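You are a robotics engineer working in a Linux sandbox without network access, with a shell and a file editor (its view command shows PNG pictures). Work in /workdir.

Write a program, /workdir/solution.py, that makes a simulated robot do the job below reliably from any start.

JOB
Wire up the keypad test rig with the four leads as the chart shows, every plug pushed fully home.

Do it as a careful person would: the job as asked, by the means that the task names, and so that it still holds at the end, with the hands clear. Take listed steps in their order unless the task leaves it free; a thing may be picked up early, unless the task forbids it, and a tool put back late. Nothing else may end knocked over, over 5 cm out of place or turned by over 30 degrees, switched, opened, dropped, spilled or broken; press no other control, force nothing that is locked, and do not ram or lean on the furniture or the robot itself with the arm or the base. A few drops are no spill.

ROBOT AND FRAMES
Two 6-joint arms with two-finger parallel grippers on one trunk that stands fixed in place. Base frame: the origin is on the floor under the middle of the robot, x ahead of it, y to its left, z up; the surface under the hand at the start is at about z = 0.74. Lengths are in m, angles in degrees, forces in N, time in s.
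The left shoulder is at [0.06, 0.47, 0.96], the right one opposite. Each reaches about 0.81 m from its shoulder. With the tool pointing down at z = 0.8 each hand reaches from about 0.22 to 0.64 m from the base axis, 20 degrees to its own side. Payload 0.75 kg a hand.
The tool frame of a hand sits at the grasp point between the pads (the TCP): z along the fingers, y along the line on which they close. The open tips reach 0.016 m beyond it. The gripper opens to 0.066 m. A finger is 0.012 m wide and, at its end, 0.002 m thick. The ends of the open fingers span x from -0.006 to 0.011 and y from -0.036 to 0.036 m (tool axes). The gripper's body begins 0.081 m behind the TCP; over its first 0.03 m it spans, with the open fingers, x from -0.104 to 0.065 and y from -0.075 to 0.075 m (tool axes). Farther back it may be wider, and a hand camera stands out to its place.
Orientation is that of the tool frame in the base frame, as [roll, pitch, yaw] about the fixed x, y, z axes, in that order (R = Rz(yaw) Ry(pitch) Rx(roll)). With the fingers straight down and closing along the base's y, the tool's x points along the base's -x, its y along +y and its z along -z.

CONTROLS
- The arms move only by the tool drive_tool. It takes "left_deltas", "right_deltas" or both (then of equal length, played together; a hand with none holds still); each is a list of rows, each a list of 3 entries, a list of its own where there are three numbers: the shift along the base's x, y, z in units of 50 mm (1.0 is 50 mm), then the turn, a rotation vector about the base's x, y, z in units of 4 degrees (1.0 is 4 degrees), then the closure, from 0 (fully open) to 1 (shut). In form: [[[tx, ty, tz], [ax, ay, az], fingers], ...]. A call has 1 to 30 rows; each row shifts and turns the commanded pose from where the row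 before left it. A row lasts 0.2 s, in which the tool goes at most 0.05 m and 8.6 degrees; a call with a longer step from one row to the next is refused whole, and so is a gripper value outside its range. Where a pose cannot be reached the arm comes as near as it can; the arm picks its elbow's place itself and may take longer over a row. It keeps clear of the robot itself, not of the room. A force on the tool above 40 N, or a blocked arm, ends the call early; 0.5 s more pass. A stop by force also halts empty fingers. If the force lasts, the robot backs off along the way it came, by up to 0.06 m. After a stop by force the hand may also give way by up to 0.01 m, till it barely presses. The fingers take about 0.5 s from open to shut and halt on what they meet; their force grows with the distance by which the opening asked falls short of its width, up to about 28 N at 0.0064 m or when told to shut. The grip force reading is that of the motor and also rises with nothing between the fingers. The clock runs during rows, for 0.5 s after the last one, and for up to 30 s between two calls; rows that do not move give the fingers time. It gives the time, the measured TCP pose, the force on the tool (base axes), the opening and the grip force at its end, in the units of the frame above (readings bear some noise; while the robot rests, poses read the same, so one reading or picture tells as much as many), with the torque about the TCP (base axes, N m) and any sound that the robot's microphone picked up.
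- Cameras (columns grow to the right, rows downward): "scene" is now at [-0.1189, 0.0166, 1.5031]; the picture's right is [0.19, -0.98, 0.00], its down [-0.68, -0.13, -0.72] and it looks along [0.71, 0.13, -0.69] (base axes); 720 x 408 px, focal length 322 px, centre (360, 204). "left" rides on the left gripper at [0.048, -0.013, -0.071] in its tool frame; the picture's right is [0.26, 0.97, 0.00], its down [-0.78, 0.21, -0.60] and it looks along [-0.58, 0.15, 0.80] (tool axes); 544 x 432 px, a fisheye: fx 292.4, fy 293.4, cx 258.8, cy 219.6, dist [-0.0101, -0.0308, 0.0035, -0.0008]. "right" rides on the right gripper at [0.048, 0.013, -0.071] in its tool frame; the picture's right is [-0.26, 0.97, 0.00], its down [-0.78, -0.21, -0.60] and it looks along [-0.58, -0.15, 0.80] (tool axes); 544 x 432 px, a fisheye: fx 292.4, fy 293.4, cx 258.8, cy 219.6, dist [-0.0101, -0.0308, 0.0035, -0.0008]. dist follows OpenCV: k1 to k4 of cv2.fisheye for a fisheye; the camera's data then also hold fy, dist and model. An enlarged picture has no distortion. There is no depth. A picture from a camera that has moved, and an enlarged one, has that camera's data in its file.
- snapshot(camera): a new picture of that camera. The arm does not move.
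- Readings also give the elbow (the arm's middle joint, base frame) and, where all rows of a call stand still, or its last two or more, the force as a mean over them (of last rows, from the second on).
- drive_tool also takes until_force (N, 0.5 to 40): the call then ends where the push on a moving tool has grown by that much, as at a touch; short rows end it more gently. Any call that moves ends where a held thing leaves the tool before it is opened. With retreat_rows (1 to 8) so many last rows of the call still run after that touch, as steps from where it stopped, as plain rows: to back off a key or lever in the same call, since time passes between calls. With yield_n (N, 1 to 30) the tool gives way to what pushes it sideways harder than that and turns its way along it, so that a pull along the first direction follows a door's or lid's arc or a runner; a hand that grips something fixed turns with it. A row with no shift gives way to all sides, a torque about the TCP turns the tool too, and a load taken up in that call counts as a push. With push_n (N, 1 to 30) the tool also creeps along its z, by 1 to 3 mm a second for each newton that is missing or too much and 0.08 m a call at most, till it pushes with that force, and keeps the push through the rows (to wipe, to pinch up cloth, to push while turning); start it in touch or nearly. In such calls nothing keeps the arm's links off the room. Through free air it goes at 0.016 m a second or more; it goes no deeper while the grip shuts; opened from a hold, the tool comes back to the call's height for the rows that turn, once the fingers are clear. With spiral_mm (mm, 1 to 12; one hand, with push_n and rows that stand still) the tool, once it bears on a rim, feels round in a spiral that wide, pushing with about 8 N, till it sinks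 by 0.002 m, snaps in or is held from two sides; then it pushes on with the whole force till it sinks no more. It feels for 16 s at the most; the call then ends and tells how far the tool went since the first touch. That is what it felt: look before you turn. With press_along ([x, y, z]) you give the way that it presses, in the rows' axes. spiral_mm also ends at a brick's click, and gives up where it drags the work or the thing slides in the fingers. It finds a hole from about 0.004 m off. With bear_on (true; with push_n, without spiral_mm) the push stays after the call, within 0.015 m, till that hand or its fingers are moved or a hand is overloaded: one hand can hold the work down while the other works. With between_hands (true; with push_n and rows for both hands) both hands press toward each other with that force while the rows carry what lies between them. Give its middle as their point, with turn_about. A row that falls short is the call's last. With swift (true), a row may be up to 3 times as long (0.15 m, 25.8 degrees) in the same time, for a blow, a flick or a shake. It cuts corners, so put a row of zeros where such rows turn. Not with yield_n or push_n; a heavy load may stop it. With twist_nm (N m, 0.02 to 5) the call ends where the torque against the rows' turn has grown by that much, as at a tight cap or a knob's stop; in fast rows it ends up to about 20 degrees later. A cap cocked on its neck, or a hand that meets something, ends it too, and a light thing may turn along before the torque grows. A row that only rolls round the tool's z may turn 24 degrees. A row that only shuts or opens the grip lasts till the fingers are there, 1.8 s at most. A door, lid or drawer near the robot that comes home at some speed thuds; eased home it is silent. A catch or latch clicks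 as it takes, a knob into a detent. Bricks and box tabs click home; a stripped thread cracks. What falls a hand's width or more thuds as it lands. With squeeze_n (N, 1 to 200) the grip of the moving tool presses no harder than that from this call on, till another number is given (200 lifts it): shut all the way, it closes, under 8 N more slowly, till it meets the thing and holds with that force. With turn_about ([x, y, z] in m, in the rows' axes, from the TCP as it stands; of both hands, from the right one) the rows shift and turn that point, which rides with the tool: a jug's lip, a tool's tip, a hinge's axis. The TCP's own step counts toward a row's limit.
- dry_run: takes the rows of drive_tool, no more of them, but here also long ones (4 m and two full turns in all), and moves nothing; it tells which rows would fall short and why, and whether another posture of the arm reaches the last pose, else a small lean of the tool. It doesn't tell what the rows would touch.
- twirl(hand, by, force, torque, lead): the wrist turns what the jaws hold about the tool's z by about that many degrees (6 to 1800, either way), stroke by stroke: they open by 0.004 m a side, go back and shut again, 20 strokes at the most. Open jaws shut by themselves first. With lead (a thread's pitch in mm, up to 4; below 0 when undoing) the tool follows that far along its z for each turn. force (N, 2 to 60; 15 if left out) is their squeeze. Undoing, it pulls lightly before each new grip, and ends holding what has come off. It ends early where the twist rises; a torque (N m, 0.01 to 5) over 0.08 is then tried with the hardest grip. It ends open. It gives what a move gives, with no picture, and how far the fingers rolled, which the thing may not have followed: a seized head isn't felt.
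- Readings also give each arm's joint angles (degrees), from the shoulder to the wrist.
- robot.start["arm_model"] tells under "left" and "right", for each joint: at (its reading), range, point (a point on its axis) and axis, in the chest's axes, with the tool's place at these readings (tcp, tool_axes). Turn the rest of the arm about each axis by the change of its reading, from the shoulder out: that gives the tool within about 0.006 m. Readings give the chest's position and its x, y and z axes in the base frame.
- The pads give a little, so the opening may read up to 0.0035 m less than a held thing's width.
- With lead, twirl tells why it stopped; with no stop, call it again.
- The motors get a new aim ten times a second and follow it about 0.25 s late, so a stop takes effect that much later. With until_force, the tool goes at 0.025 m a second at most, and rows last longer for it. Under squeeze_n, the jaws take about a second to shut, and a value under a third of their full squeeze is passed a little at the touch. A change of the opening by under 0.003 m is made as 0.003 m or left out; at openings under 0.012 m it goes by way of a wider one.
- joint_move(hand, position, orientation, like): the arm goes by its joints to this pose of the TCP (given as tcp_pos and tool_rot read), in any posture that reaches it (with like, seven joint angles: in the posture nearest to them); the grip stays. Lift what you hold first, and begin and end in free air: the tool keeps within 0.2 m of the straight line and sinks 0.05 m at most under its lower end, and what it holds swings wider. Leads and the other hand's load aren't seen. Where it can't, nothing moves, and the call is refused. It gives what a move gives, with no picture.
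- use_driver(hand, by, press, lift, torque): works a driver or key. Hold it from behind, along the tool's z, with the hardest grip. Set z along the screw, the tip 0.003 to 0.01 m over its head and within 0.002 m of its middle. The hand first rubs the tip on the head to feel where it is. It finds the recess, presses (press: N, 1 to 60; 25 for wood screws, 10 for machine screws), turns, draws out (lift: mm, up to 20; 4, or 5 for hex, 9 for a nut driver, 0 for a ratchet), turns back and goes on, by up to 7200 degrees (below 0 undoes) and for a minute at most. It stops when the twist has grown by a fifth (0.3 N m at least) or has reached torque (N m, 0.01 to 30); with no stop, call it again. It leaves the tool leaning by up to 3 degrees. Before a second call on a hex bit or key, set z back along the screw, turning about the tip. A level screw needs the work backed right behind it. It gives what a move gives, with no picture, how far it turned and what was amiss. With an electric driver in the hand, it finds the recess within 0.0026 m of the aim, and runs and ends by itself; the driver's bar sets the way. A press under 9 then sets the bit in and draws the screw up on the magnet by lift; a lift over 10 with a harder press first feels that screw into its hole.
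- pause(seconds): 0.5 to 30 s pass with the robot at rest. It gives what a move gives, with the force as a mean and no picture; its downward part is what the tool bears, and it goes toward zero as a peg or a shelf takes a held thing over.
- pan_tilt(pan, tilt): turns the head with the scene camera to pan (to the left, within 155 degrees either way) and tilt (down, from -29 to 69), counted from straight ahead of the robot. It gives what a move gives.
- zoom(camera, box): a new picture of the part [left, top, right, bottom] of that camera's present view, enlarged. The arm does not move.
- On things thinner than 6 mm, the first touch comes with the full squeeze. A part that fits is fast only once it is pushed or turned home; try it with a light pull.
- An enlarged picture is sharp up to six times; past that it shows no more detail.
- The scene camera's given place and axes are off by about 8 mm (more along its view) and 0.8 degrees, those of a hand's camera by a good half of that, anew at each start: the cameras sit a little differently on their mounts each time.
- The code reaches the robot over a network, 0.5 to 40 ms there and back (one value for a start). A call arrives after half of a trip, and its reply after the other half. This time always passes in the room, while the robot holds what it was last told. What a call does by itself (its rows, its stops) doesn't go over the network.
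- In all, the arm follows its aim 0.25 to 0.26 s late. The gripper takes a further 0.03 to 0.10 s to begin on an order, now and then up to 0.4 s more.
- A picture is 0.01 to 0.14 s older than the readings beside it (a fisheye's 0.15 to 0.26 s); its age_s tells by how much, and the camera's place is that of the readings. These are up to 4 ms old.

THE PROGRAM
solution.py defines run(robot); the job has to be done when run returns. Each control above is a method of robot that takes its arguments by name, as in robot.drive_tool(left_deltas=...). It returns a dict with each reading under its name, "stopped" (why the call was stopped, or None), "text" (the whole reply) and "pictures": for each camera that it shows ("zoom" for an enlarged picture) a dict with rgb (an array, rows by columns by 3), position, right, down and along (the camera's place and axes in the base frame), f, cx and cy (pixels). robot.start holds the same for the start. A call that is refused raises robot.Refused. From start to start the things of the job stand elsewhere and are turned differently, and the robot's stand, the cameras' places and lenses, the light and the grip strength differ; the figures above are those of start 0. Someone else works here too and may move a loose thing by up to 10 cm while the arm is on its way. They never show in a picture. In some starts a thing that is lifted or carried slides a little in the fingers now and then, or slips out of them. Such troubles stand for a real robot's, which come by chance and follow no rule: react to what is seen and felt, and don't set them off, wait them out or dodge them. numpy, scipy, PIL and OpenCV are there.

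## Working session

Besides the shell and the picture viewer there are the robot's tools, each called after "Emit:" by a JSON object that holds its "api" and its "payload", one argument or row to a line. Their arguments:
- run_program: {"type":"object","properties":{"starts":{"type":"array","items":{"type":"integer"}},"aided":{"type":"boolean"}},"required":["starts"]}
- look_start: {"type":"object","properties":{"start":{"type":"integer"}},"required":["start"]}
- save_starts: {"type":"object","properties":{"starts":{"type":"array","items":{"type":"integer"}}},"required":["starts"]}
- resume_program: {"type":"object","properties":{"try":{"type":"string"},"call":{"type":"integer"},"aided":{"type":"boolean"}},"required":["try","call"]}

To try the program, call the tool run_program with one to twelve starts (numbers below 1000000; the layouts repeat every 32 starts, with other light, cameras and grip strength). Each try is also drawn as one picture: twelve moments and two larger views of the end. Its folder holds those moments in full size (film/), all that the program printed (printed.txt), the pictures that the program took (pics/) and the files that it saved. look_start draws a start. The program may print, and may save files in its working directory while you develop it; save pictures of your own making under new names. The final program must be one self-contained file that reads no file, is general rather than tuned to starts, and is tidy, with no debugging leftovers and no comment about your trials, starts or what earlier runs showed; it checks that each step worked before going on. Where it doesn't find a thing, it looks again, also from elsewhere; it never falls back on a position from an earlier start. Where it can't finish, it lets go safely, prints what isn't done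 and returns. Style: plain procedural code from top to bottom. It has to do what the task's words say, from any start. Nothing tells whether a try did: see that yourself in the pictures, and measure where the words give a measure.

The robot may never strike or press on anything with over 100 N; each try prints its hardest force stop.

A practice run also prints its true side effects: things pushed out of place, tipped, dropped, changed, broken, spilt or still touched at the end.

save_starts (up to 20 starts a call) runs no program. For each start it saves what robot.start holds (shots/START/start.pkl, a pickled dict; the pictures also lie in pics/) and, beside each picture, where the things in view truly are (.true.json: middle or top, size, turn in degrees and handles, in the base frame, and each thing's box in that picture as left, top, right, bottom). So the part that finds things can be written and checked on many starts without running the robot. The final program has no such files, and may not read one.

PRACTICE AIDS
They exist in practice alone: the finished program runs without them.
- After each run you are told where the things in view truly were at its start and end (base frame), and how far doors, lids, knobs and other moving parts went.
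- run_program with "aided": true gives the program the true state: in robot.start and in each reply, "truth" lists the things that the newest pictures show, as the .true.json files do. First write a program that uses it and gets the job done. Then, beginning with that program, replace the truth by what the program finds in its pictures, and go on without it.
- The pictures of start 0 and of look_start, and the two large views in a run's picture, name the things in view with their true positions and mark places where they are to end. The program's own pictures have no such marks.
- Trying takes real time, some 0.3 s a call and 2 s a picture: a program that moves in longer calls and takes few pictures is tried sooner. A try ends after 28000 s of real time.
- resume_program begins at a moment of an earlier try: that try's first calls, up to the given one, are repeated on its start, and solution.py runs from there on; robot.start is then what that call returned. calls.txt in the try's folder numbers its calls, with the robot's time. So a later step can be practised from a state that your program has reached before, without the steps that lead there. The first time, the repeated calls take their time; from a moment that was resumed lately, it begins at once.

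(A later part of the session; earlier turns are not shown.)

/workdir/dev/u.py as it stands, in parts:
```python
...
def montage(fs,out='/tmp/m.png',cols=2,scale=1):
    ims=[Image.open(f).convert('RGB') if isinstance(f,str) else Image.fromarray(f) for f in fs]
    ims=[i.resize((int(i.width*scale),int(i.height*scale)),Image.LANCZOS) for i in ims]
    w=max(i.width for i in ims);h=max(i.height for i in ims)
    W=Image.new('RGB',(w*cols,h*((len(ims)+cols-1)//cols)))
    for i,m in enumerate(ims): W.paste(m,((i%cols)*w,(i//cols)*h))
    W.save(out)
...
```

Emit:
{"api": "run_program", "payload": {
  "starts": [0,3],
  "aided": true
}}

```text
start 0: the program ran to its end; ended at 641 s after 558 calls; force stops 1, the hardest at 40 N; side effects: none; picture: runs/035_start0/film.png
truly, at the start (base frame, m): red lead middle [0.485, 0.048, 0.743]; red plug middle [0.476, 0.23, 0.746], turned 3.0 degrees; red plug middle [0.493, -0.133, 0.746], turned -177.0 degrees; yellow lead middle [0.424, 0.209, 0.743]; yellow plug middle [0.448, 0.446, 0.746], turned -6.0 degrees; yellow plug middle [0.4, -0.028, 0.746], turned 175.0 degrees; green lead middle [0.333, 0.155, 0.743]; green plug middle [0.33, 0.394, 0.746], turned 1.0 degrees; green plug middle [0.336, -0.084, 0.746], turned -179.0 degrees; blue lead middle [0.388, 0.122, 0.742]; blue plug middle [0.386, 0.395, 0.746], turned 0.0 degrees; blue plug middle [0.39, -0.151, 0.746], turned -179.0 degrees
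truly, at the end (base frame, m): red lead middle [0.416, -0.05, 0.765]; red plug middle [0.51, -0.103, 0.785], turned -92.0 degrees; red plug middle [0.511, -0.013, 0.785], turned -92.0 degrees; yellow lead middle [0.392, 0.214, 0.761]; yellow plug middle [0.513, 0.289, 0.785], turned -90.0 degrees; yellow plug middle [0.512, 0.143, 0.785], turned -90.0 degrees; green lead middle [0.395, 0.143, 0.763]; green plug middle [0.513, 0.237, 0.785], turned -90.0 degrees; green plug middle [0.513, 0.039, 0.785], turned -90.0 degrees; blue lead middle [0.39, 0.242, 0.757]; blue plug middle [0.512, 0.393, 0.785], turned -90.0 degrees; blue plug middle [0.512, 0.091, 0.785], turned -90.0 degrees; top frame middle [0.46, -0.442, 0.761], turned -90.0 degrees; green membrane middle [0.46, -0.53, 0.757], turned -90.0 degrees; parts rest middle [0.46, -0.53, 0.748], turned -90.0 degrees; blue dome sheet middle [0.46, -0.618, 0.759], turned -90.0 degrees
  45.7  * step blue plug A
 100.9  * pushed A True [14.47 -0.14  0.16] [-6.6  2.2  1.6]
 107.5  * step blue plug COLS
 160.7  * pushed COLS True [13.56  0.03 -0.18] [-9.7 11.2  3.1]
 168.2  * step yellow plug ROWS
 224.7  * pushed ROWS True [13.23 -0.07  0.06] [-4.1  4.2  3.3]
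 232.0  * step yellow cable (array([-64.83, 377.01]), array([-160.,  380.]))
 267.0  * step yellow plug C
 317.7  * pushed C True [14.25 -0.17 -0.51] [-7.9  3.6  4.5]
 324.7  * step red plug 5 V
 394.9  * pushed 5 V True [10.76  0.02  0.36] [-6.7  9.4  2.2]
 403.1  * step red plug LAMP
 453.3  * pushed LAMP False [ 8.15  0.18 -1.3 ] [-2.6  2.6  2.5]
 481.6  * pushed LAMP False [ 7.46  0.12 -0.31] [ 1.7 -1.1  1.3]
 511.2  * pushed LAMP True [12.52 -0.08  0.53] [-7.4  9.  -0.3]
 518.9  * step green plug TRIG
 571.0  * pushed TRIG True [16.95  0.9  -0.92] [-5.2  2.8  6.5]
 577.9  * step green plug START
 633.0  * pushed START True [15.19 -0.42 -0.34] [-11.6  13.5   3.7]
 640.8  * end {'A': 'blue', 'COLS': 'blue', 'ROWS': 'yellow', 'C': 'yellow', '5 V': 'red', 'LAMP': 'red', 'TRIG': 'green', 'START': 'green'}

start 3: the program ran to its end; ended at 759 s after 546 calls; force stops 0; side effects: none; picture: runs/035_start3/film.png
truly, at the start (base frame, m): red lead middle [0.402, 0.269, 0.743]; red plug middle [0.395, 0.45, 0.746], turned 5.0 degrees; red plug middle [0.414, 0.088, 0.746], turned -170.0 degrees; yellow lead middle [0.422, 0.134, 0.743]; yellow plug middle [0.436, 0.372, 0.746], turned -4.0 degrees; yellow plug middle [0.41, -0.104, 0.746], turned 177.0 degrees; green lead middle [0.375, 0.142, 0.743]; green plug middle [0.372, 0.381, 0.746], turned 1.0 degrees; green plug middle [0.378, -0.097, 0.746], turned -179.0 degrees; blue lead middle [0.262, 0.185, 0.742]; blue plug middle [0.261, 0.459, 0.746], turned 0.0 degrees; blue plug middle [0.263, -0.088, 0.746], turned -180.0 degrees
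truly, at the end (base frame, m): red lead middle [0.379, 0.059, 0.766]; red plug middle [0.461, 0.087, 0.785], turned -89.0 degrees; red plug middle [0.461, -0.004, 0.785], turned -91.0 degrees; yellow lead middle [0.374, 0.173, 0.758]; yellow plug middle [0.442, 0.268, 0.748], turned -163.0 degrees; yellow plug middle [0.463, 0.243, 0.785], turned -90.0 degrees; green lead middle [0.363, 0.199, 0.761]; green plug middle [0.463, 0.337, 0.785], turned -89.0 degrees; green plug middle [0.463, 0.139, 0.785], turned -89.0 degrees; blue lead middle [0.261, 0.31, 0.752]; blue plug middle [0.264, 0.515, 0.746], turned -50.0 degrees; blue plug middle [0.462, 0.191, 0.785], turned -90.0 degrees; top frame middle [0.41, -0.342, 0.761], turned -90.0 degrees; green membrane middle [0.41, -0.43, 0.757], turned -90.0 degrees; parts rest middle [0.41, -0.43, 0.748], turned -90.0 degrees; blue dome sheet middle [0.41, -0.518, 0.759], turned -90.0 degrees
  46.5  * step green plug TRIG
 106.5  * pushed TRIG True [21.68  0.76  0.06] [-5.2  4.9  4.3]
 113.1  * step green plug START
 167.0  * pushed START True [16.53 -0.23  0.09] [-2.3  2.   4.5]
 174.2  * step red plug LAMP
 235.0  * pushed LAMP True [12.62  0.22 -0.6 ] [-7.   5.7  3.7]
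 242.3  * step red plug 5 V
 295.4  * pushed 5 V True [11.9  -0.63 -0.17] [  5.1 -11.    3.8]
 303.2  * step yellow plug ROWS
 359.0  * pushed ROWS True [16.3   0.27 -0.1 ] [-14.1   7.4   8.6]
 365.9  * step yellow cable (array([-53.72,  43.78]), array([-140.,  -60.]))
 387.3  * FAILED
 396.4  * step yellow cable (array([-67.92,   8.74]), array([-120.,  -80.]))
 429.9  * step yellow cable (array([-61.59,  51.3 ]), array([-160.,   20.]))
 470.7  * step blue plug COLS
 529.1  * pushed COLS True [16.36  0.05 -0.23] [-9.6  6.6  4.4]
 536.1  * step blue cable (array([-244.23,  320.91]), array([-160.,  400.]))
 558.4  * FAILED
 568.8  * step blue cable (array([-244.14,  320.83]), array([-160.,  400.]))
 590.9  * FAILED
 601.3  * step blue cable (array([-244.15,  320.81]), array([-160.,  400.]))
 623.7  * FAILED
 634.4  * step blue cable (array([-244.15,  320.8 ]), array([-160.,  400.]))
 656.8  * FAILED
 667.4  * step blue cable (array([-244.09,  320.78]), array([-160.,  400.]))
 690.0  * FAILED
 700.3  * step blue cable (array([-244.13,  320.78]), array([-160.,  400.]))
 722.8  * FAILED
 733.2  * step blue cable (array([-244.04,  320.71]), array([-160.,  400.]))
 756.0  * FAILED
 759.1  * end {'TRIG': 'green', 'START': 'green', 'LAMP': 'red', '5 V': 'red', 'ROWS': 'yellow', 'COLS': 'blue'}
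```

```bash
cd /workdir/runs/035_start3; grep -n "" log.txt | sed -n '/step yellow cable/,$p' | grep -v "  push \|  at \|  held\|socket\|miss" | cut -c1-250 | head -90; cd ../../dev; python3 -c "
from u import *;import glob
fs=sorted(glob.glob('../runs/035_start3/m*.png'));print(fs);montage(fs[:10],cols=2)"
```

```text
315: 365.9  * step yellow cable (array([-53.72,  43.78]), array([-140.,  -60.]))
316: 375.6 #058   cable 25
317: 377.0 #059   cable 25
318: 382.1 #060   cable 25
319: 382.1    aside -0.67 [ 81.89  22.34 -24.29] [-57.88  44.64 -27.81] [-6.7  7.9 11.8]
320: 387.3    cable gap 0.0000 [-57.88  43.84 -30.01]
321: 387.3  * FAILED
322: 396.4 #061 survey call 328
323: 396.4    options yellow [(array([-50.09, 220.66]), 90)] [(8.2, 'cable')]
324: 396.4    options blue [(array([-214.22,  306.9 ]), 89), (array([-212.05, -266.45]), -89)] [(3.1, 'plug')]
325: 396.4  * step yellow cable (array([-67.92,   8.74]), array([-120.,  -80.]))
326: 404.1 #062   cable 25
327: 405.5 #063   cable 25
328: 410.6 #064   cable 25
329: 410.6    aside -3.46 [ 22.49  22.4  -12.3 ] [-66.98  10.14 -24.81] [-3.9  3.3  5.8]
330: 415.8    cable gap 0.0025 [-66.48   8.34 -26.81]
331: 419.8    carried 0.0025
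332: 429.9 #065 survey call 347
333: 429.9    options yellow [(array([-46.44, 127.71]), 81)] [(9.8, 'cable')]
334: 429.9    options blue [(array([-214.18,  306.95]), 89), (array([-212.08, -266.39]), -89)] [(3.1, 'plug')]
335: 429.9  * step yellow cable (array([-61.59,  51.3 ]), array([-160.,   20.]))
336: 439.0 #066   cable 25
337: 440.4 #067   cable 25
338: 445.4 #068   cable 25
339: 445.4    aside -4.47 [ 76.53  21.63 -12.4 ] [-60.08  49.54 -28.41] [-3.4  2.6  8. ]
340: 451.9 #069   cable 25
341: 451.9    aside -2.39 [ 76.72  21.29 -13.22] [-62.08  46.74 -25.11] [-0.5  0.7  3.9]
342: 457.1    cable gap 0.0022 [-63.28  47.34 -30.11]
343: 461.5    carried 0.0022
344: 470.7 #070 survey call 371
345: 470.7    options yellow [(array([-28.04, 117.25]), 72)] [(13.8, 'cable')]
346: 470.7    options blue [(array([-214.34,  306.89]), 89), (array([-212.07, -266.42]), -89)] [(3.1, 'plug')]
347: 470.7  * step blue plug COLS
348: 480.7 #071 plug blue 0.99 1.00
349: 480.7    off [-4.1   4.31  0.33] mm [-1.47  4.24  1.4 ] deg
350: 482.2 #072 plug blue 1.00 1.00
351: 482.2    off [ 1.65  0.43 -1.26] mm [ 0.9  -0.9   0.34] deg
352: 483.5 #073 plug blue 0.98 0.95
353: 483.5    off [0.49 0.62 0.2 ] mm [ 0.26 -0.2   0.15] deg
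354: 490.0    down [-0.22  0.07  3.08] mm [ 0.21 -0.41 -0.47] deg [-2.8  6.7  6.5]
355: 491.4    shut 0.0148 [-0.4  3.4  5. ]
356: 493.7 #074 plug blue 1.00 1.00
358: 493.7    draw 4.80 [-175.24 -223.94   16.58] [-175.24 -223.94   16.58]
361: 504.4 #075 plug blue 0.89 0.90
368: 508.5 #076 plug blue 0.93 0.93
375: 512.0 #077 plug blue 0.96 0.96
379: 512.0    lined call 398
400: 529.1  * pushed COLS True [16.36  0.05 -0.23] [-9.6  6.6  4.4]
401: 536.1 #078 survey call 424
402: 536.1    options yellow [(array([-28.11, 117.37]), 72)] []
403: 536.1    options blue [(array([-200.06,  358.47]), 41)] [(5.4, 'cable')]
404: 536.1  * step blue cable (array([-244.23,  320.91]), array([-160.,  400.]))
405: 546.8 #079   cable 25
406: 548.1 #080   cable 25
407: 553.3 #081   cable 25
408: 553.3    aside 0.46 [-137.56   21.8   -11.67] [-244.73  323.26  -18.36] [ 0.7 -0.7  4.4]
409: 558.4    cable gap 0.0000 [-246.13  322.96  -23.56]
410: 558.4  * FAILED
411: 568.8 #082 survey call 442
412: 568.8    options yellow [(array([-28.02, 117.38]), 72)] []
413: 568.8    options blue [(array([-200.07,  358.51]), 41)] [(9.4, 'cable')]
414: 568.8  * step blue cable (array([-244.14,  320.83]), array([-160.,  400.]))
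415: 579.6 #083   cable 25
416: 581.0 #084   cable 25
417: 586.0 #085   cable 25
418: 586.0    aside 0.65 [-137.62   22.12  -11.94] [-244.73  323.26  -19.36] [0.9 0.4 4.3]
419: 590.9    cable gap 0.0000 [-245.13  323.46  -24.76]
420: 590.9  * FAILED
421: 601.3 #086 survey call 460
422: 601.3    options yellow [(array([-28.03, 117.36]), 72)] []
423: 601.3    options blue [(array([-200.1 ,  358.51]), 41)] [(13.4, 'cable')]
424: 601.3  * step blue cable (array([-244.15,  320.81]), array([-160.,  400.]))
425: 612.0 #087   cable 25
426: 613.4 #088   cable 25
427: 618.5 #089   cable 25
428: 618.5    aside 2.87 [-138.57   22.32  -12.46] [-247.13  322.56  -19.46] [-0.3 -1.3  3.9]
429: 623.7    cable gap 0.0000 [-247.73  322.76  -23.96]
430: 623.7  * FAILED
431: 634.4 #090 survey call 478
432: 634.4    options yellow [(array([-28.04, 117.38]), 72)] []
433: 634.4    options blue [(array([-200.12,  358.53]), 41)] [(17.4, 'cable')]
434: 634.4  * step blue cable (array([-244.15,  320.8 ]), array([-160.,  400.]))
435: 645.1 #091   cable 25
436: 646.5 #092   cable 25
437: 651.5 #093   cable 25
438: 651.5    aside 1.97 [-138.46   22.19  -11.99] [-245.03  323.36  -19.26] [ 0.1 -0.6  3.7]
439: 656.8    cable gap 0.0000 [-245.83  323.46  -24.46]
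440: 656.8  * FAILED
441: 667.4 #094 survey call 496
442: 667.4    options yellow [(array([-27.95, 117.36]), 72)] []
['../runs/035_start3/m017.png', '../runs/035_start3/m025.png', '../runs/035_start3/m033.png', '../runs/035_start3/m041.png', '../runs/035_start3/m049.png', '../runs/035_start3/m057.png', '../runs/035_start3/m061.png', '../runs/035_start3/m065.png', '../runs/035_start3/m070.png', '../runs/035_start3/m078.png', '../runs/035_start3/m082.png', '../runs/035_start3/m086.png', '../runs/035_start3/m090.png', '../runs/035_start3/m094.png', '../runs/035_start3/m098.png', '../runs/035_start3/m102.png']
```

View /tmp/m.png

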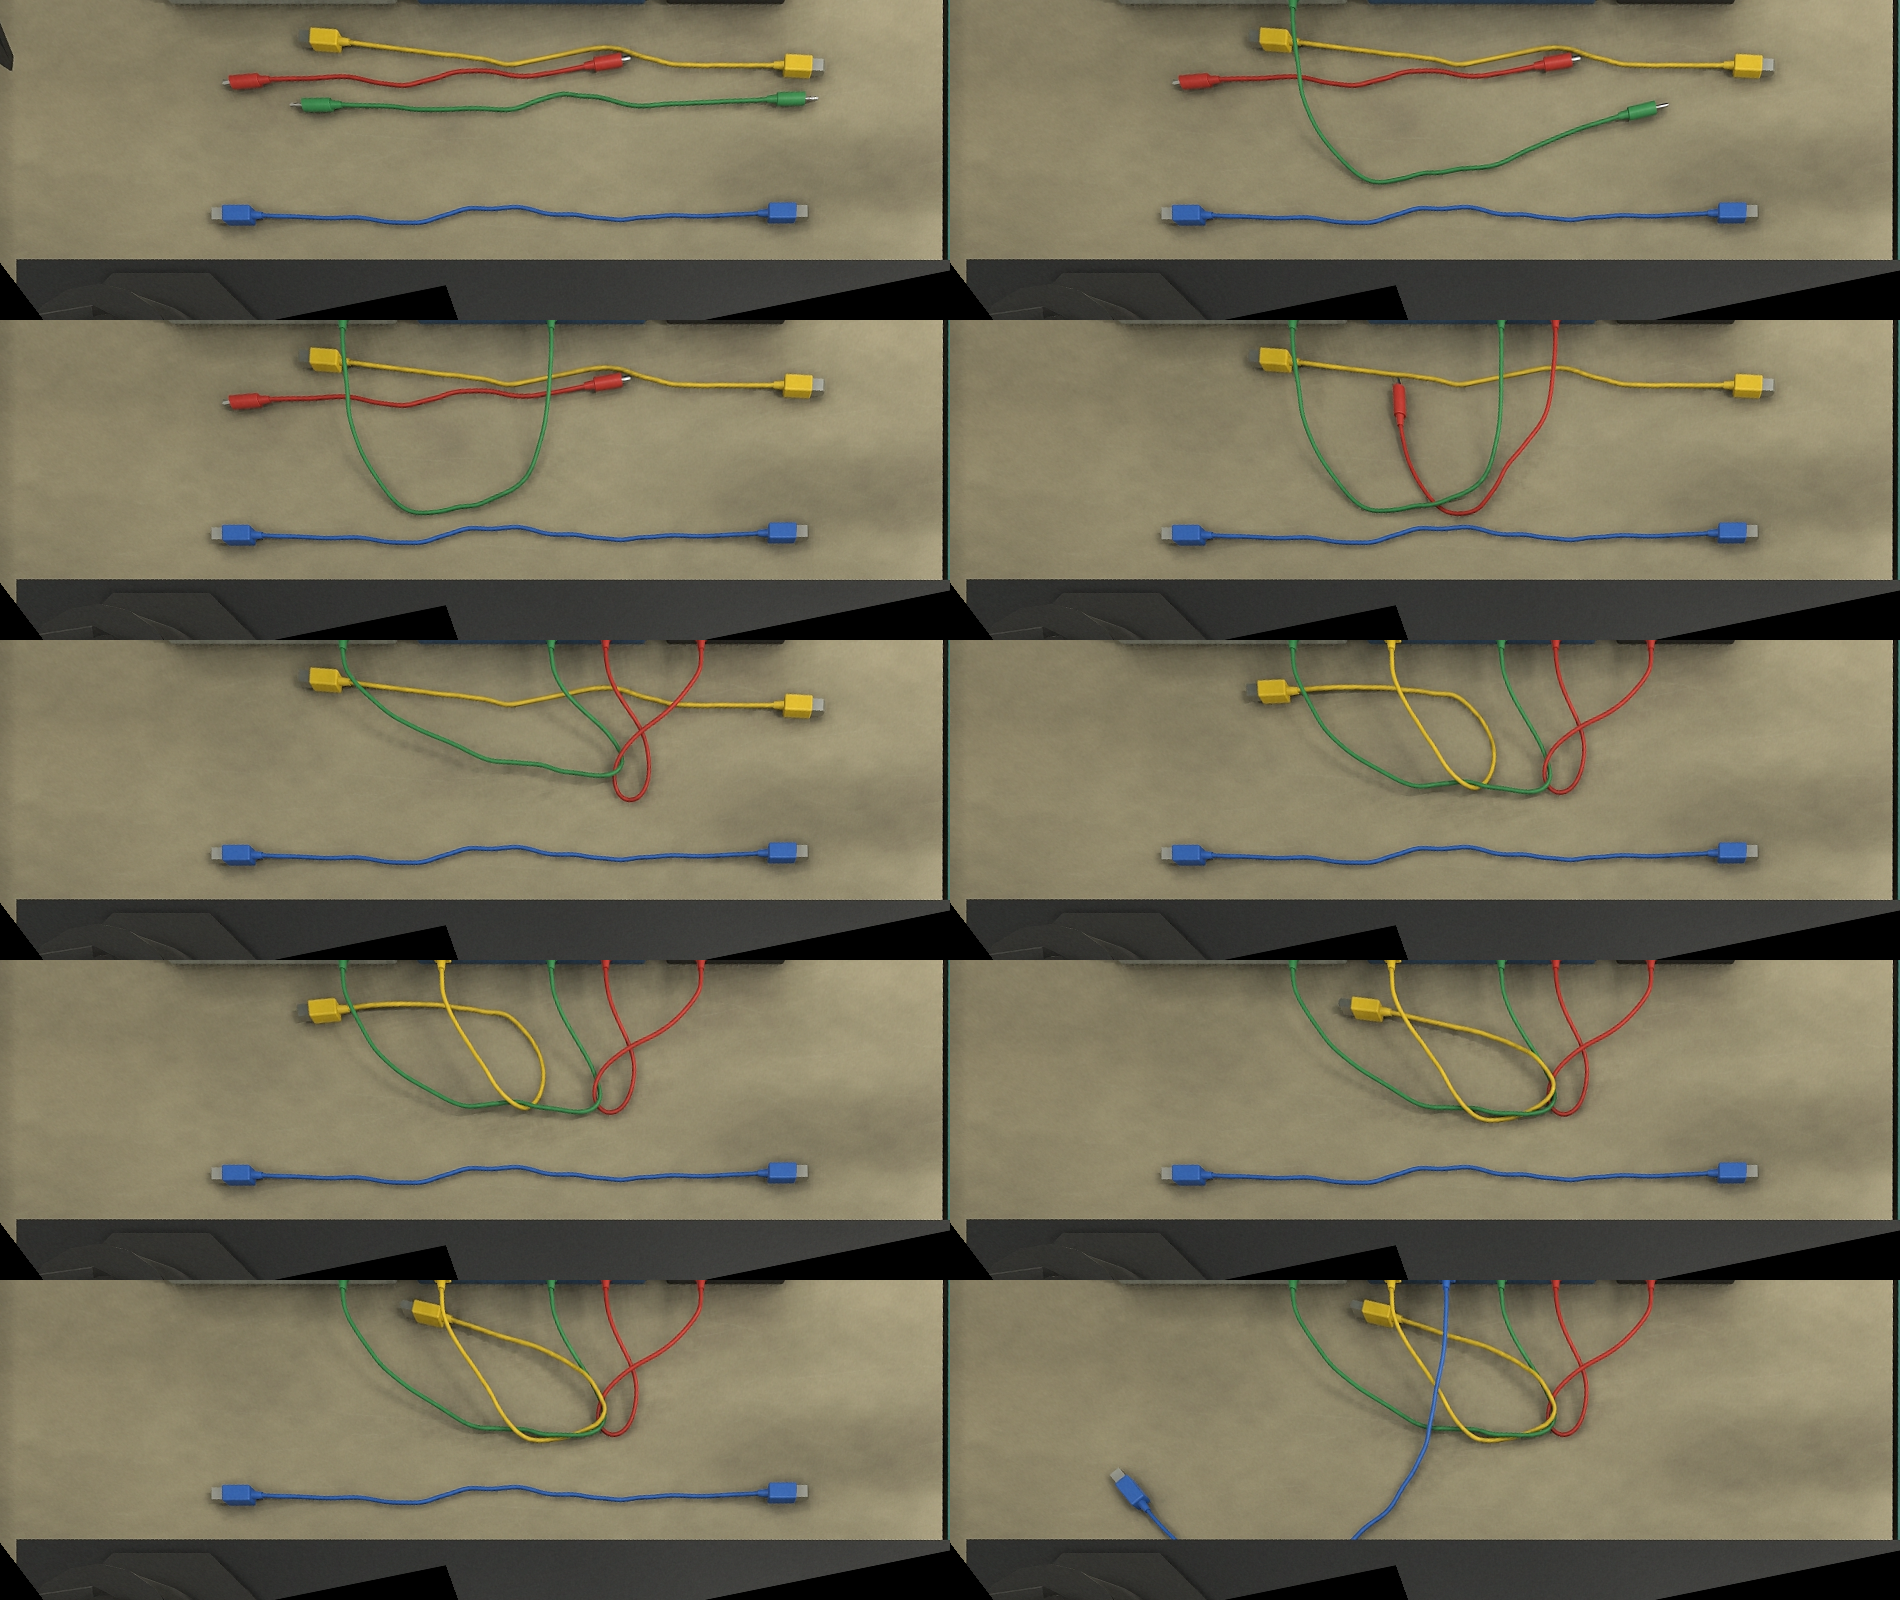

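View /workdir/runs/035_start0/film.png

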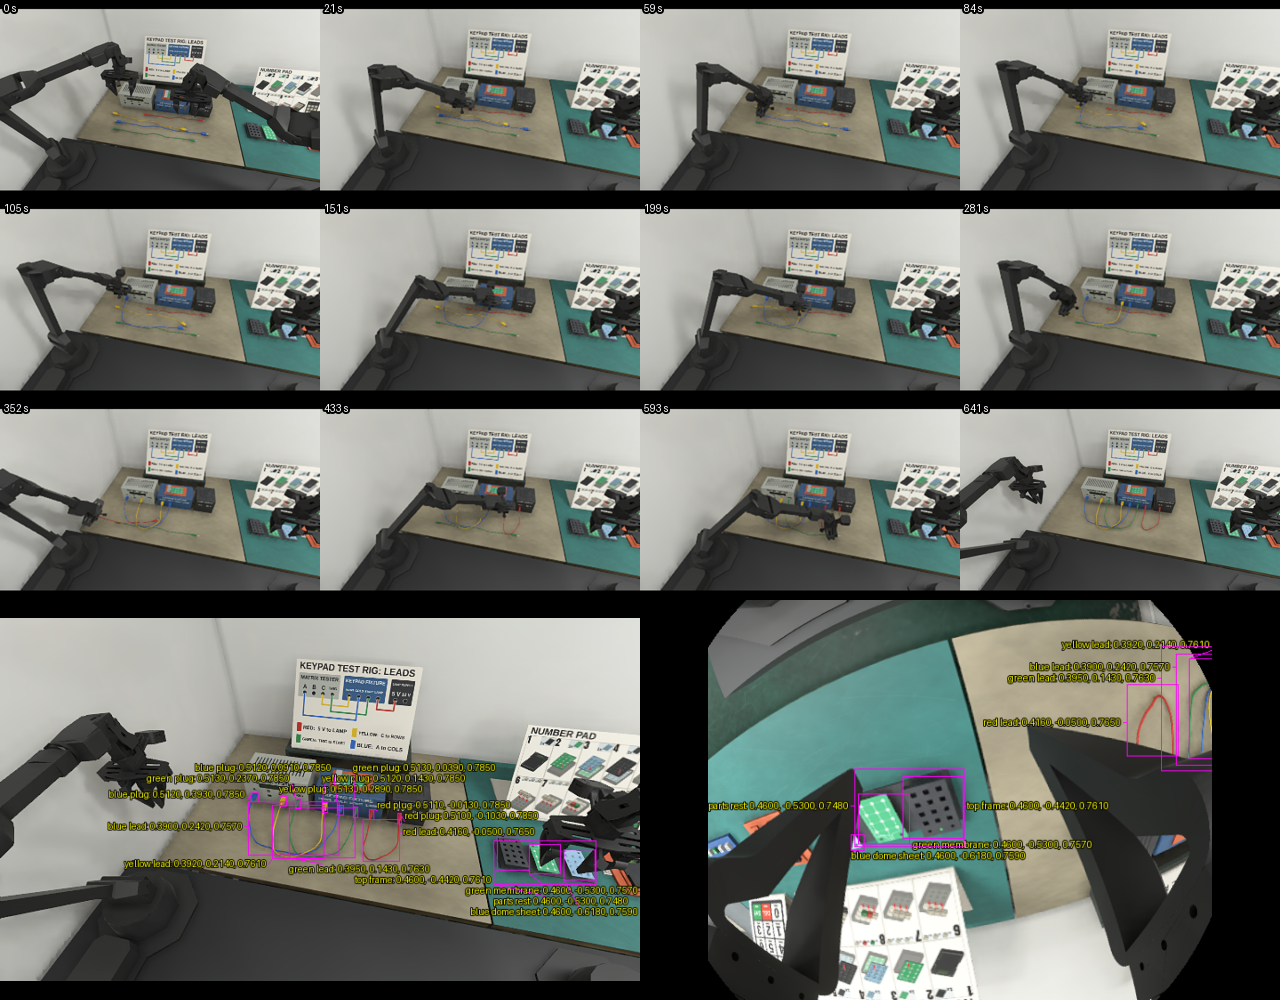

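```bash
cd /workdir/dev; python3 -c "
from u import *
montage(['../runs/035_start3/d%03d.jpg'%i for i in (59,60,64,69,80,81)],cols=3,scale=.8)"; cd ../runs/035_start0; awk '/step red plug 5 V/,/step green plug TRIG/' log.txt | grep -v "  at \|  held\|socket" | cut -c1-200 | awk '!/push [0-3] /'
```

```text
 324.7  * step red plug 5 V
 333.8 #054 plug red 1.00 1.00
 333.8    off [ 2.31 -4.23 -1.35] mm [-1.77 -2.35  2.29] deg
 335.2 #055 plug red 1.00 1.00
 335.2    off [-0.78 -0.09 -0.12] mm [ 0.23  1.6  -0.88] deg
 336.4 #056 plug red 1.00 1.00
 336.4    off [0.45 0.68 0.26] mm [-1.22 -0.8  -0.11] deg
 342.9    down [0.52 0.36 5.09] mm [-0.09 -0.25  0.06] deg [-3.5  4.5  7.8]
 344.2    shut 0.0108 [0.7 0.5 6.4]
 346.6 #057 plug red 0.96 0.99
 346.6    draw 1.80 [-85.45 144.12  23.88] [-220.    420.     23.88]
 362.8 #058 plug red 0.99 1.00
 362.8    miss [-38.64   1.05  -0.56] [ -48.64 -167.99   -0.39] mm [-40.14   1.01   0.11] deg TRUE [-38.51   1.42  -1.42   1.    89.  ]
 366.6 #059 plug red 1.00 1.00
 366.6    miss [-20.76  -1.21  -0.99] [ -30.76 -170.21   -0.98] mm [-40.22   0.06  -0.13] deg TRUE [-21.5  -1.   -1.    0.   90. ]
 370.1 #060 plug red 1.00 1.00
 370.1    miss [-8.57 -0.27 -0.44] [ -18.57 -169.25   -0.42] mm [-40.02   0.14  -0.27] deg TRUE [-9.5  0.  -1.   0.  90. ]
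 370.1    lined call 298
 373.7    push 4 [ 0.65 -0.51 -0.89] 0.26 [0.26 0.   0.  ] [-15.1  17.9   4.6] [ -1.65  28.2  -39.9 ] []
 374.4    push 5 [ 1.04 -0.63 -1.12] 1.05 [1.05 0.   0.  ] [-11.   13.8   3.8] [ -1.69  28.17 -39.81] []
 375.4    push 6 [ 1.74 -0.39 -1.05] 1.72 [1.72 0.   0.  ] [-10.8  14.1   3.1] [ -1.63  28.13 -39.73] []
 376.1    push 7 [ 1.68 -0.58 -0.86] 2.30 [2.3 0.  0. ] [-11.6  11.4   2.4] [ -1.79  28.37 -39.66] []
 376.8    push 8 [ 1.82 -0.35 -0.93] 3.11 [1.71 1.89 1.07] [-14.1  14.3   2.8] [ -1.85  28.22 -39.62] []
 377.5    push 9 [ 2.28 -0.13 -0.22] 3.87 [1.65 3.04 1.79] [-7.7  6.2  1.3] [ -1.97  28.5  -39.63] []
 378.2    push 10 [ 2.34 -0.04 -0.4 ] 4.52 [2.75 2.6  1.62] [-11.    7.1   2.5] [ -1.81  28.25 -39.7 ] []
 378.9    push 11 [ 2.68  0.17 -0.22] 5.30 [3.2  3.05 1.93] [-11.7  11.    1.3] [ -1.97  28.5  -39.63] []
 379.6    push 12 [ 2.76  0.22 -0.21] 5.99 [4.45 2.4  1.68] [-12.2   9.6   1.3] [ -1.71  28.25 -39.69] []
 380.4    push 13 [3.81 0.71 0.06] 6.76 [5.33 2.27 1.68] [-7.5  5.3  2. ] [ -1.34  28.2  -39.59] []
 381.1    push 14 [3.83 0.58 0.13] 7.22 [ 8.47 -1.    0.1 ] [-19.7  19.4   4.4] [ -1.48  28.37 -39.64] []
 381.9    push 15 [4.34 0.63 0.18] 8.02 [ 9.86 -1.84 -0.28] [-12.9   9.7   2.8] [ -1.66  28.49 -39.62] []
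 382.6    push 16 [4.83 0.57 0.13] 8.65 [12.1  -3.85 -1.25] [-17.6  13.4   3.2] [ -1.67  28.49 -39.91] []
 383.3    push 17 [ 5.79  0.3  -0.26] 9.29 [14.22 -5.71 -2.14] [-14.5  10.3   5.1] [ -2.15  29.02 -39.87] []
 384.0    push 18 [ 5.67  0.06 -0.38] 9.78 [16.57 -7.88 -3.16] [-20.8  18.5   3.6] [ -2.13  28.94 -39.99] []
 384.9    push 19 [ 6.07 -0.04 -0.59] 10.62 [16.86 -7.21 -2.73] [-11.2   5.7   2.3] [ -2.02  28.85 -40.1 ] []
 385.6    push 20 [ 5.95 -0.23 -0.56] 11.29 [17.75 -7.37 -2.7 ] [-22.2  17.3   3.4] [ -2.18  28.9  -40.2 ] []
 386.3    push 21 [ 6.01 -0.12 -0.5 ] 12.13 [17.62 -6.12 -1.97] [-16.4  10.3   2.3] [ -2.17  29.1  -40.04] []
 387.0    push 22 [ 5.97 -0.22 -0.52] 12.91 [17.93 -5.46 -1.55] [-22.4  18.4   3.4] [ -2.26  29.02 -40.16] []
 387.8    push 23 [ 6.21  0.02 -0.34] 13.72 [17.97 -4.43 -0.94] [-14.5   8.7   1. ] [ -2.11  29.06 -39.95] []
 388.6    push 24 [ 6.27 -0.17 -0.26] 14.44 [18.81 -4.52 -0.9 ] [-16.7   6.3   1.8] [ -2.08  28.89 -40.19] []
 389.3    push 25 [ 6.76 -0.24  0.15] 15.22 [19.19 -3.96 -0.56] [-10.5   0.9   1.4] [ -2.    29.17 -40.19] []
 390.0    push 26 [ 6.76 -0.29  0.2 ] 15.86 [20.42 -4.56 -0.86] [-17.4   7.2   1.6] [ -2.18  29.3  -40.16] []
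 390.9    push 27 [ 6.84 -0.19  0.15] 16.66 [20.85 -4.04 -0.59] [-16.5   9.5   1.9] [ -2.1   29.18 -40.2 ] []
 391.6    push 28 [ 6.85 -0.34  0.2 ] 17.43 [21.47 -3.81 -0.47] [-25.9  18.6   3.1] [ -2.28  29.3  -40.17] []
 392.3    push 29 [10.74  1.42  1.68] 18.23 [21.84 -3.21 -0.17] [-20.6  11.5   0.3] [ -2.33  29.67 -40.34] ['heard: snap']
 393.0    push 30 [10.99  1.06  1.18] 17.79 [ 31.17 -15.02  -6.24] [-26.5  23.3   5.7] [ -2.34  29.87 -40.47] []
 394.9  * pushed 5 V True [10.76  0.02  0.36] [-6.7  9.4  2.2]
 403.1 #061 survey call 335
 403.1    options red [(array([-131.17,  131.35]), 77)] [(0.0, 'plug')]
 403.1    options green [(array([-196.23,  342.2 ]), 90), (array([-190.36, -161.62]), -89)] [(0.0, 'plug'), (1.0, 'plug')]
 403.1  * step red plug LAMP
 411.5 #062 plug red 1.00 1.00
 411.5    off [ 6.78 -3.74 -5.03] mm [-0.27  5.41 -4.6 ] deg
 412.9 #063 plug red 1.00 1.00
 412.9    off [-2.05  0.13  0.87] mm [0.04 2.17 0.03] deg
 414.1 #064 plug red 1.00 1.00
 414.1    off [0.09 0.52 0.08] mm [-0.82  0.2  -0.06] deg
 420.4    down [ 1.24 -0.06 -2.47] mm [-0.01  0.03  0.15] deg [-0.7  1.4  7. ]
 421.7    shut 0.0108 [-2.6  0.4  7.9]
 423.8 #065 plug red 1.00 1.00
 432.1 #066 plug red 1.00 1.00
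 432.1    miss [-37.5   -0.19   1.05] [-47.5  -78.22   0.94] mm [-14.94  -0.47   0.27] deg TRUE [-39.5    0.42   1.     1.    90.  ]
 435.7 #067 plug red 1.00 1.00
 435.7    miss [-20.59  -1.42   0.02] [-30.59 -79.38  -0.04] mm [-15.12  -0.25  -0.18] deg TRUE [-23.5   -1.     0.58   0.    89.  ]
 439.1 #068 plug red 1.00 1.00
 439.1    miss [-8.34 -0.04  0.27] [-18.34 -77.97   0.2 ] mm [-15.12  -0.25  -0.34] deg TRUE [-10.5   -0.     0.58   0.    89.  ]
 439.1    lined call 361
 442.8    push 4 [ 2.55  0.19 -0.04] 0.24 [0.24 0.   0.  ] [-11.8  14.6   2.6] [ -1.22  24.98 -15.05] []
 443.5    push 5 [ 3.1   0.26 -0.2 ] 0.63 [0.63 0.   0.  ] [-16.4  16.9   4.8] [ -1.05  24.65 -14.9 ] []
 444.2    push 6 [ 4.05  0.26 -0.05] 1.39 [1.39 0.   0.  ] [-10.7  11.1   4.1] [ -1.13  24.96 -14.87] []
 444.9    push 7 [ 4.54  0.25 -0.01] 2.00 [2. 0. 0.] [-17.7  19.    3.7] [ -0.96  24.84 -14.78] []
 445.6    push 8 [ 4.92  0.39 -0.06] 2.78 [2.78 0.   0.  ] [-17.7  19.2   4.7] [ -1.03  24.74 -14.8 ] []
 446.3    push 9 [ 5.3   0.17 -0.12] 3.61 [ 4.1  -0.45 -0.23] [-13.4  10.    6.3] [ -1.07  24.63 -14.73] []
 447.0    push 10 [ 5.42  0.28 -0.17] 4.44 [ 5.3  -0.75 -0.36] [-17.3  16.5   5.5] [ -0.89  24.73 -14.7 ] []
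 447.7    push 11 [ 5.84  0.38 -0.02] 5.37 [ 6.34 -0.86 -0.34] [-18.5  16.6   4.5] [ -0.92  24.83 -14.69] []
 448.4    push 12 [ 7.44  0.46 -0.11] 6.18 [ 7.69 -1.35 -0.61] [-5.6  1.5  4.8] [ -0.9   24.85 -14.87] []
 449.1    push 13 [ 7.54  0.33 -0.2 ] 6.53 [ 9.91 -2.91 -1.6 ] [-20.8  18.6   5.4] [ -0.95  24.86 -14.96] []
 449.9    push 14 [ 7.86  0.29 -0.14] 7.47 [10.95 -3.03 -1.58] [-8.9  3.1  6.9] [ -1.02  24.98 -15.04] []
 450.7    push 15 [ 7.95  0.33 -0.34] 8.33 [12.15 -3.33 -1.7 ] [-25.7  22.6   5.6] [ -1.17  24.97 -14.96] []
 451.4    push 16 [ 8.15  0.33 -0.74] 9.27 [13.14 -3.39 -1.62] [-27.9  24.5   5.9] [ -1.17  24.97 -14.96] []
 451.4    top TRUE [ 5.5 -0.   0.   0.  90. ]
 453.3  * pushed LAMP False [ 8.15  0.18 -1.3 ] [-2.6  2.6  2.5]
 462.2 #069 plug red 1.00 1.00
 462.2    miss [-18.68  -0.95  13.82] [-28.66 -79.04  13.25] mm [-15.82  -3.15   0.61] deg TRUE [-20.54  -1.42  14.26  -1.    93.  ]
 465.6 #070 plug red 1.00 1.00
 465.6    miss [-8.57 -0.48  0.89] [-18.55 -78.55   0.23] mm [-15.82  -3.63   0.5 ] deg TRUE [-10.54  -1.42   1.26  -1.    93.  ]
 465.6    lined call 391
 469.3    push 4 [ 2.11  0.   -0.32] 0.43 [0.43 0.   0.  ] [-13.3  15.4   4.2] [ -0.94  24.96 -15.75] []
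 470.0    push 5 [ 2.47  0.06 -0.34] 0.72 [0.72 0.   0.  ] [-16.4  18.3   4.6] [ -1.    24.74 -15.6 ] []
 470.7    push 6 [ 3.11 -0.02 -0.5 ] 1.55 [1.55 0.   0.  ] [-12.8  14.4   3.7] [ -1.09  25.02 -15.39] []
 471.4    push 7 [ 4.5   0.08 -0.15] 2.28 [2.28 0.   0.  ] [-15.9  16.5   3.3] [ -0.86  24.92 -15.39] []
 472.1    push 8 [ 4.89  0.33 -0.6 ] 2.72 [2.72 0.   0.  ] [-18.9  18.7   4.7] [ -0.94  24.82 -15.41] []
 472.8    push 9 [ 6.01  0.41 -0.21] 3.55 [ 3.84 -0.24  0.  ] [-10.3   9.    5. ] [ -1.05  25.01 -15.3 ] []
 473.5    push 10 [ 6.31  0.41 -0.31] 4.09 [ 5.68 -1.34 -0.65] [-14.4  11.4   5.3] [ -1.05  25.01 -15.3 ] []
 474.2    push 11 [ 6.93  0.27 -0.24] 4.95 [ 6.88 -1.65 -0.74] [-7.   1.2  5. ] [ -0.9   25.14 -15.54] []
 474.9    push 12 [ 7.03  0.27 -0.24] 5.68 [ 8.27 -2.19 -1.02] [-11.2   6.5   6.1] [ -0.9   25.14 -15.54] []
 475.6    push 13 [ 7.01  0.21 -0.38] 6.62 [ 9.28 -2.26 -0.96] [-23.9  22.1   6.3] [ -1.18  25.05 -15.57] []
 476.4    push 14 [ 7.12  0.34 -0.38] 7.61 [10.11 -2.13 -0.75] [-13.    7.2   5. ] [ -0.92  25.05 -15.65] []
 477.1    push 15 [ 7.11  0.28 -0.38] 8.55 [11.11 -2.2  -0.67] [-23.8  18.6   4.7] [ -1.02  25.05 -15.65] []
 477.8    push 16 [ 7.32  0.4  -0.34] 9.53 [12.   -2.13 -0.49] [-19.4  13.9   5.7] [ -1.06  25.14 -15.47] []
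 478.5    push 17 [ 7.33  0.3  -0.29] 10.43 [13.11 -2.34 -0.51] [-26.2  20.7   4.2] [ -1.29  25.24 -15.47] []
 479.2    push 18 [ 7.43  0.55 -0.09] 11.41 [14.04 -2.32 -0.38] [-17.9   9.8   5.3] [ -1.19  25.24 -15.46] []
 479.9    push 19 [ 7.43  0.55 -0.09] 12.34 [15.23 -2.62 -0.48] [-20.5  11.4   3.9] [ -1.19  25.24 -15.46] []
 480.6    push 20 [ 7.55  0.58 -0.15] 13.32 [16.34 -2.81 -0.51] [-20.1  12.1   4.3] [ -1.17  25.33 -15.36] []
 481.6  STOP stopped in row 1 (left hand): the force on the tool passed its limit at 40 N (the readings
 481.6    push 21 [ 7.46  0.12 -0.31] 14.26 [17.53 -3.11 -0.61] [ 1.7 -1.1  1.3] [ -1.15  25.42 -15.26] ['stops so far: 1, the hardest at 40 N']
 481.6  * pushed LAMP False [ 7.46  0.12 -0.31] [ 1.7 -1.1  1.3]
 490.7 #071 plug red 0.99 1.00
 490.7    miss [-19.14  -4.1   10.07] [-29.12 -82.01   9.58] mm [-16.38  -2.64  -0.51] deg TRUE [-21.53  -4.84   9.84  -2.    92.  ]
 494.1 #072 plug red 1.00 1.00
 494.1    miss [-11.14   2.9   -5.03] [-21.13 -74.97  -5.6 ] mm [-16.03  -3.18  -0.74] deg TRUE [-14.53   2.16  -5.16  -2.    92.  ]
 494.1    lined call 424
 497.8    push 4 [ 0.78 -0.05  2.12] 0.16 [0.16 0.   0.  ] [-11.7  14.3   2.7] [ -0.66  22.39 -16.06] ['stops so far: 1, the hardest at 40 N']
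 498.5    push 5 [2.76 0.33 0.31] 0.22 [0.22 0.   0.  ] [-12.7  15.3   1.7] [ -0.46  22.17 -15.98] ['stops so far: 1, the hardest at 40 N']
 499.2    push 6 [3.33 0.28 0.2 ] 0.43 [0.43 0.   0.  ] [-14.4  17.2   2.7] [ -0.53  21.94 -15.83] ['stops so far: 1, the hardest at 40 N']
 499.9    push 7 [4.51 0.49 0.23] 1.18 [1.18 0.   0.  ] [-16.4  17.5   2.9] [ -0.53  21.82 -15.66] ['stops so far: 1, the hardest at 40 N']
 500.6    push 8 [4.97 0.62 0.22] 1.69 [1.69 0.   0.  ] [-17.6  17.3   3.2] [ -0.64  21.61 -15.6 ] ['stops so far: 1, the hardest at 40 N']
 501.3    push 9 [5.81 0.52 0.37] 2.48 [2.48 0.   0.  ] [-5.7  5.1  3.5] [ -0.72  21.92 -15.57] ['stops so far: 1, the hardest at 40 N']
 502.0    push 10 [5.9  0.52 0.32] 3.13 [ 3.94 -0.68 -0.29] [-21.7  20.9   3.9] [ -0.69  21.81 -15.58] ['stops so far: 1, the hardest at 40 N']
 502.8    push 11 [6.   0.55 0.31] 4.06 [ 4.85 -0.69 -0.09] [-20.9  20.5   4.2] [ -0.65  21.8  -15.49] ['stops so far: 1, the hardest at 40 N']
 503.5    push 12 [6.81 0.73 0.4 ] 5.00 [ 5.78 -0.72  0.1 ] [-16.2  16.4   2.3] [ -0.51  21.79 -15.39] ['stops so far: 1, the hardest at 40 N']
 504.2    push 13 [7.33 0.74 0.5 ] 5.65 [ 7.32 -1.51 -0.25] [-16.6  13.6   3.3] [ -0.57  22.   -15.37] ['stops so far: 1, the hardest at 40 N']
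 504.9    push 14 [8.05 0.38 0.67] 6.42 [ 8.69 -2.09 -0.47] [-9.9  5.2  3.6] [ -0.67  22.12 -15.54] ['stops so far: 1, the hardest at 40 N']
 505.6    push 15 [8.24 0.23 0.57] 7.12 [10.09 -2.68 -0.76] [-24.4  21.3   5.1] [ -0.77  22.12 -15.55] ['stops so far: 1, the hardest at 40 N']
 506.3    push 16 [8.55 0.27 0.49] 8.01 [11.03 -2.7  -0.62] [-13.7   8.2   4.6] [ -0.65  22.14 -15.72] ['stops so far: 1, the hardest at 40 N']
 507.1    push 17 [8.56 0.3  0.53] 8.86 [12.03 -2.8  -0.53] [-21.4  17.2   4. ] [ -0.64  22.23 -15.62] ['stops so far: 1, the hardest at 40 N']
 507.8    push 18 [8.65 0.2  0.53] 9.83 [12.86 -2.69 -0.28] [-26.8  21.2   4.3] [ -0.84  22.24 -15.63] ['stops so far: 1, the hardest at 40 N']
 508.5    push 19 [12.34  0.11  0.87] 10.77 [13.7  -2.58 -0.05] [-6.6  1.9 -0.5] [ -0.9   22.91 -16.01] ['heard: snap']
 509.2    push 20 [12.64  0.11  0.77] 10.30 [17.12 -5.67 -2.21] [-28.5  24.3   2.8] [ -0.9   22.91 -16.01] ['stops so far: 1, the hardest at 40 N']
 511.2  * pushed LAMP True [12.52 -0.08  0.53] [-7.4  9.  -0.3]
 518.9 #073 survey call 451
 518.9    options green [(array([-196.2 ,  342.24]), 90), (array([-191.09, -161.5 ]), -84)] [(0.0, 'plug'), (1.0, 'plug')]
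 518.9  * step green plug TRIG
```

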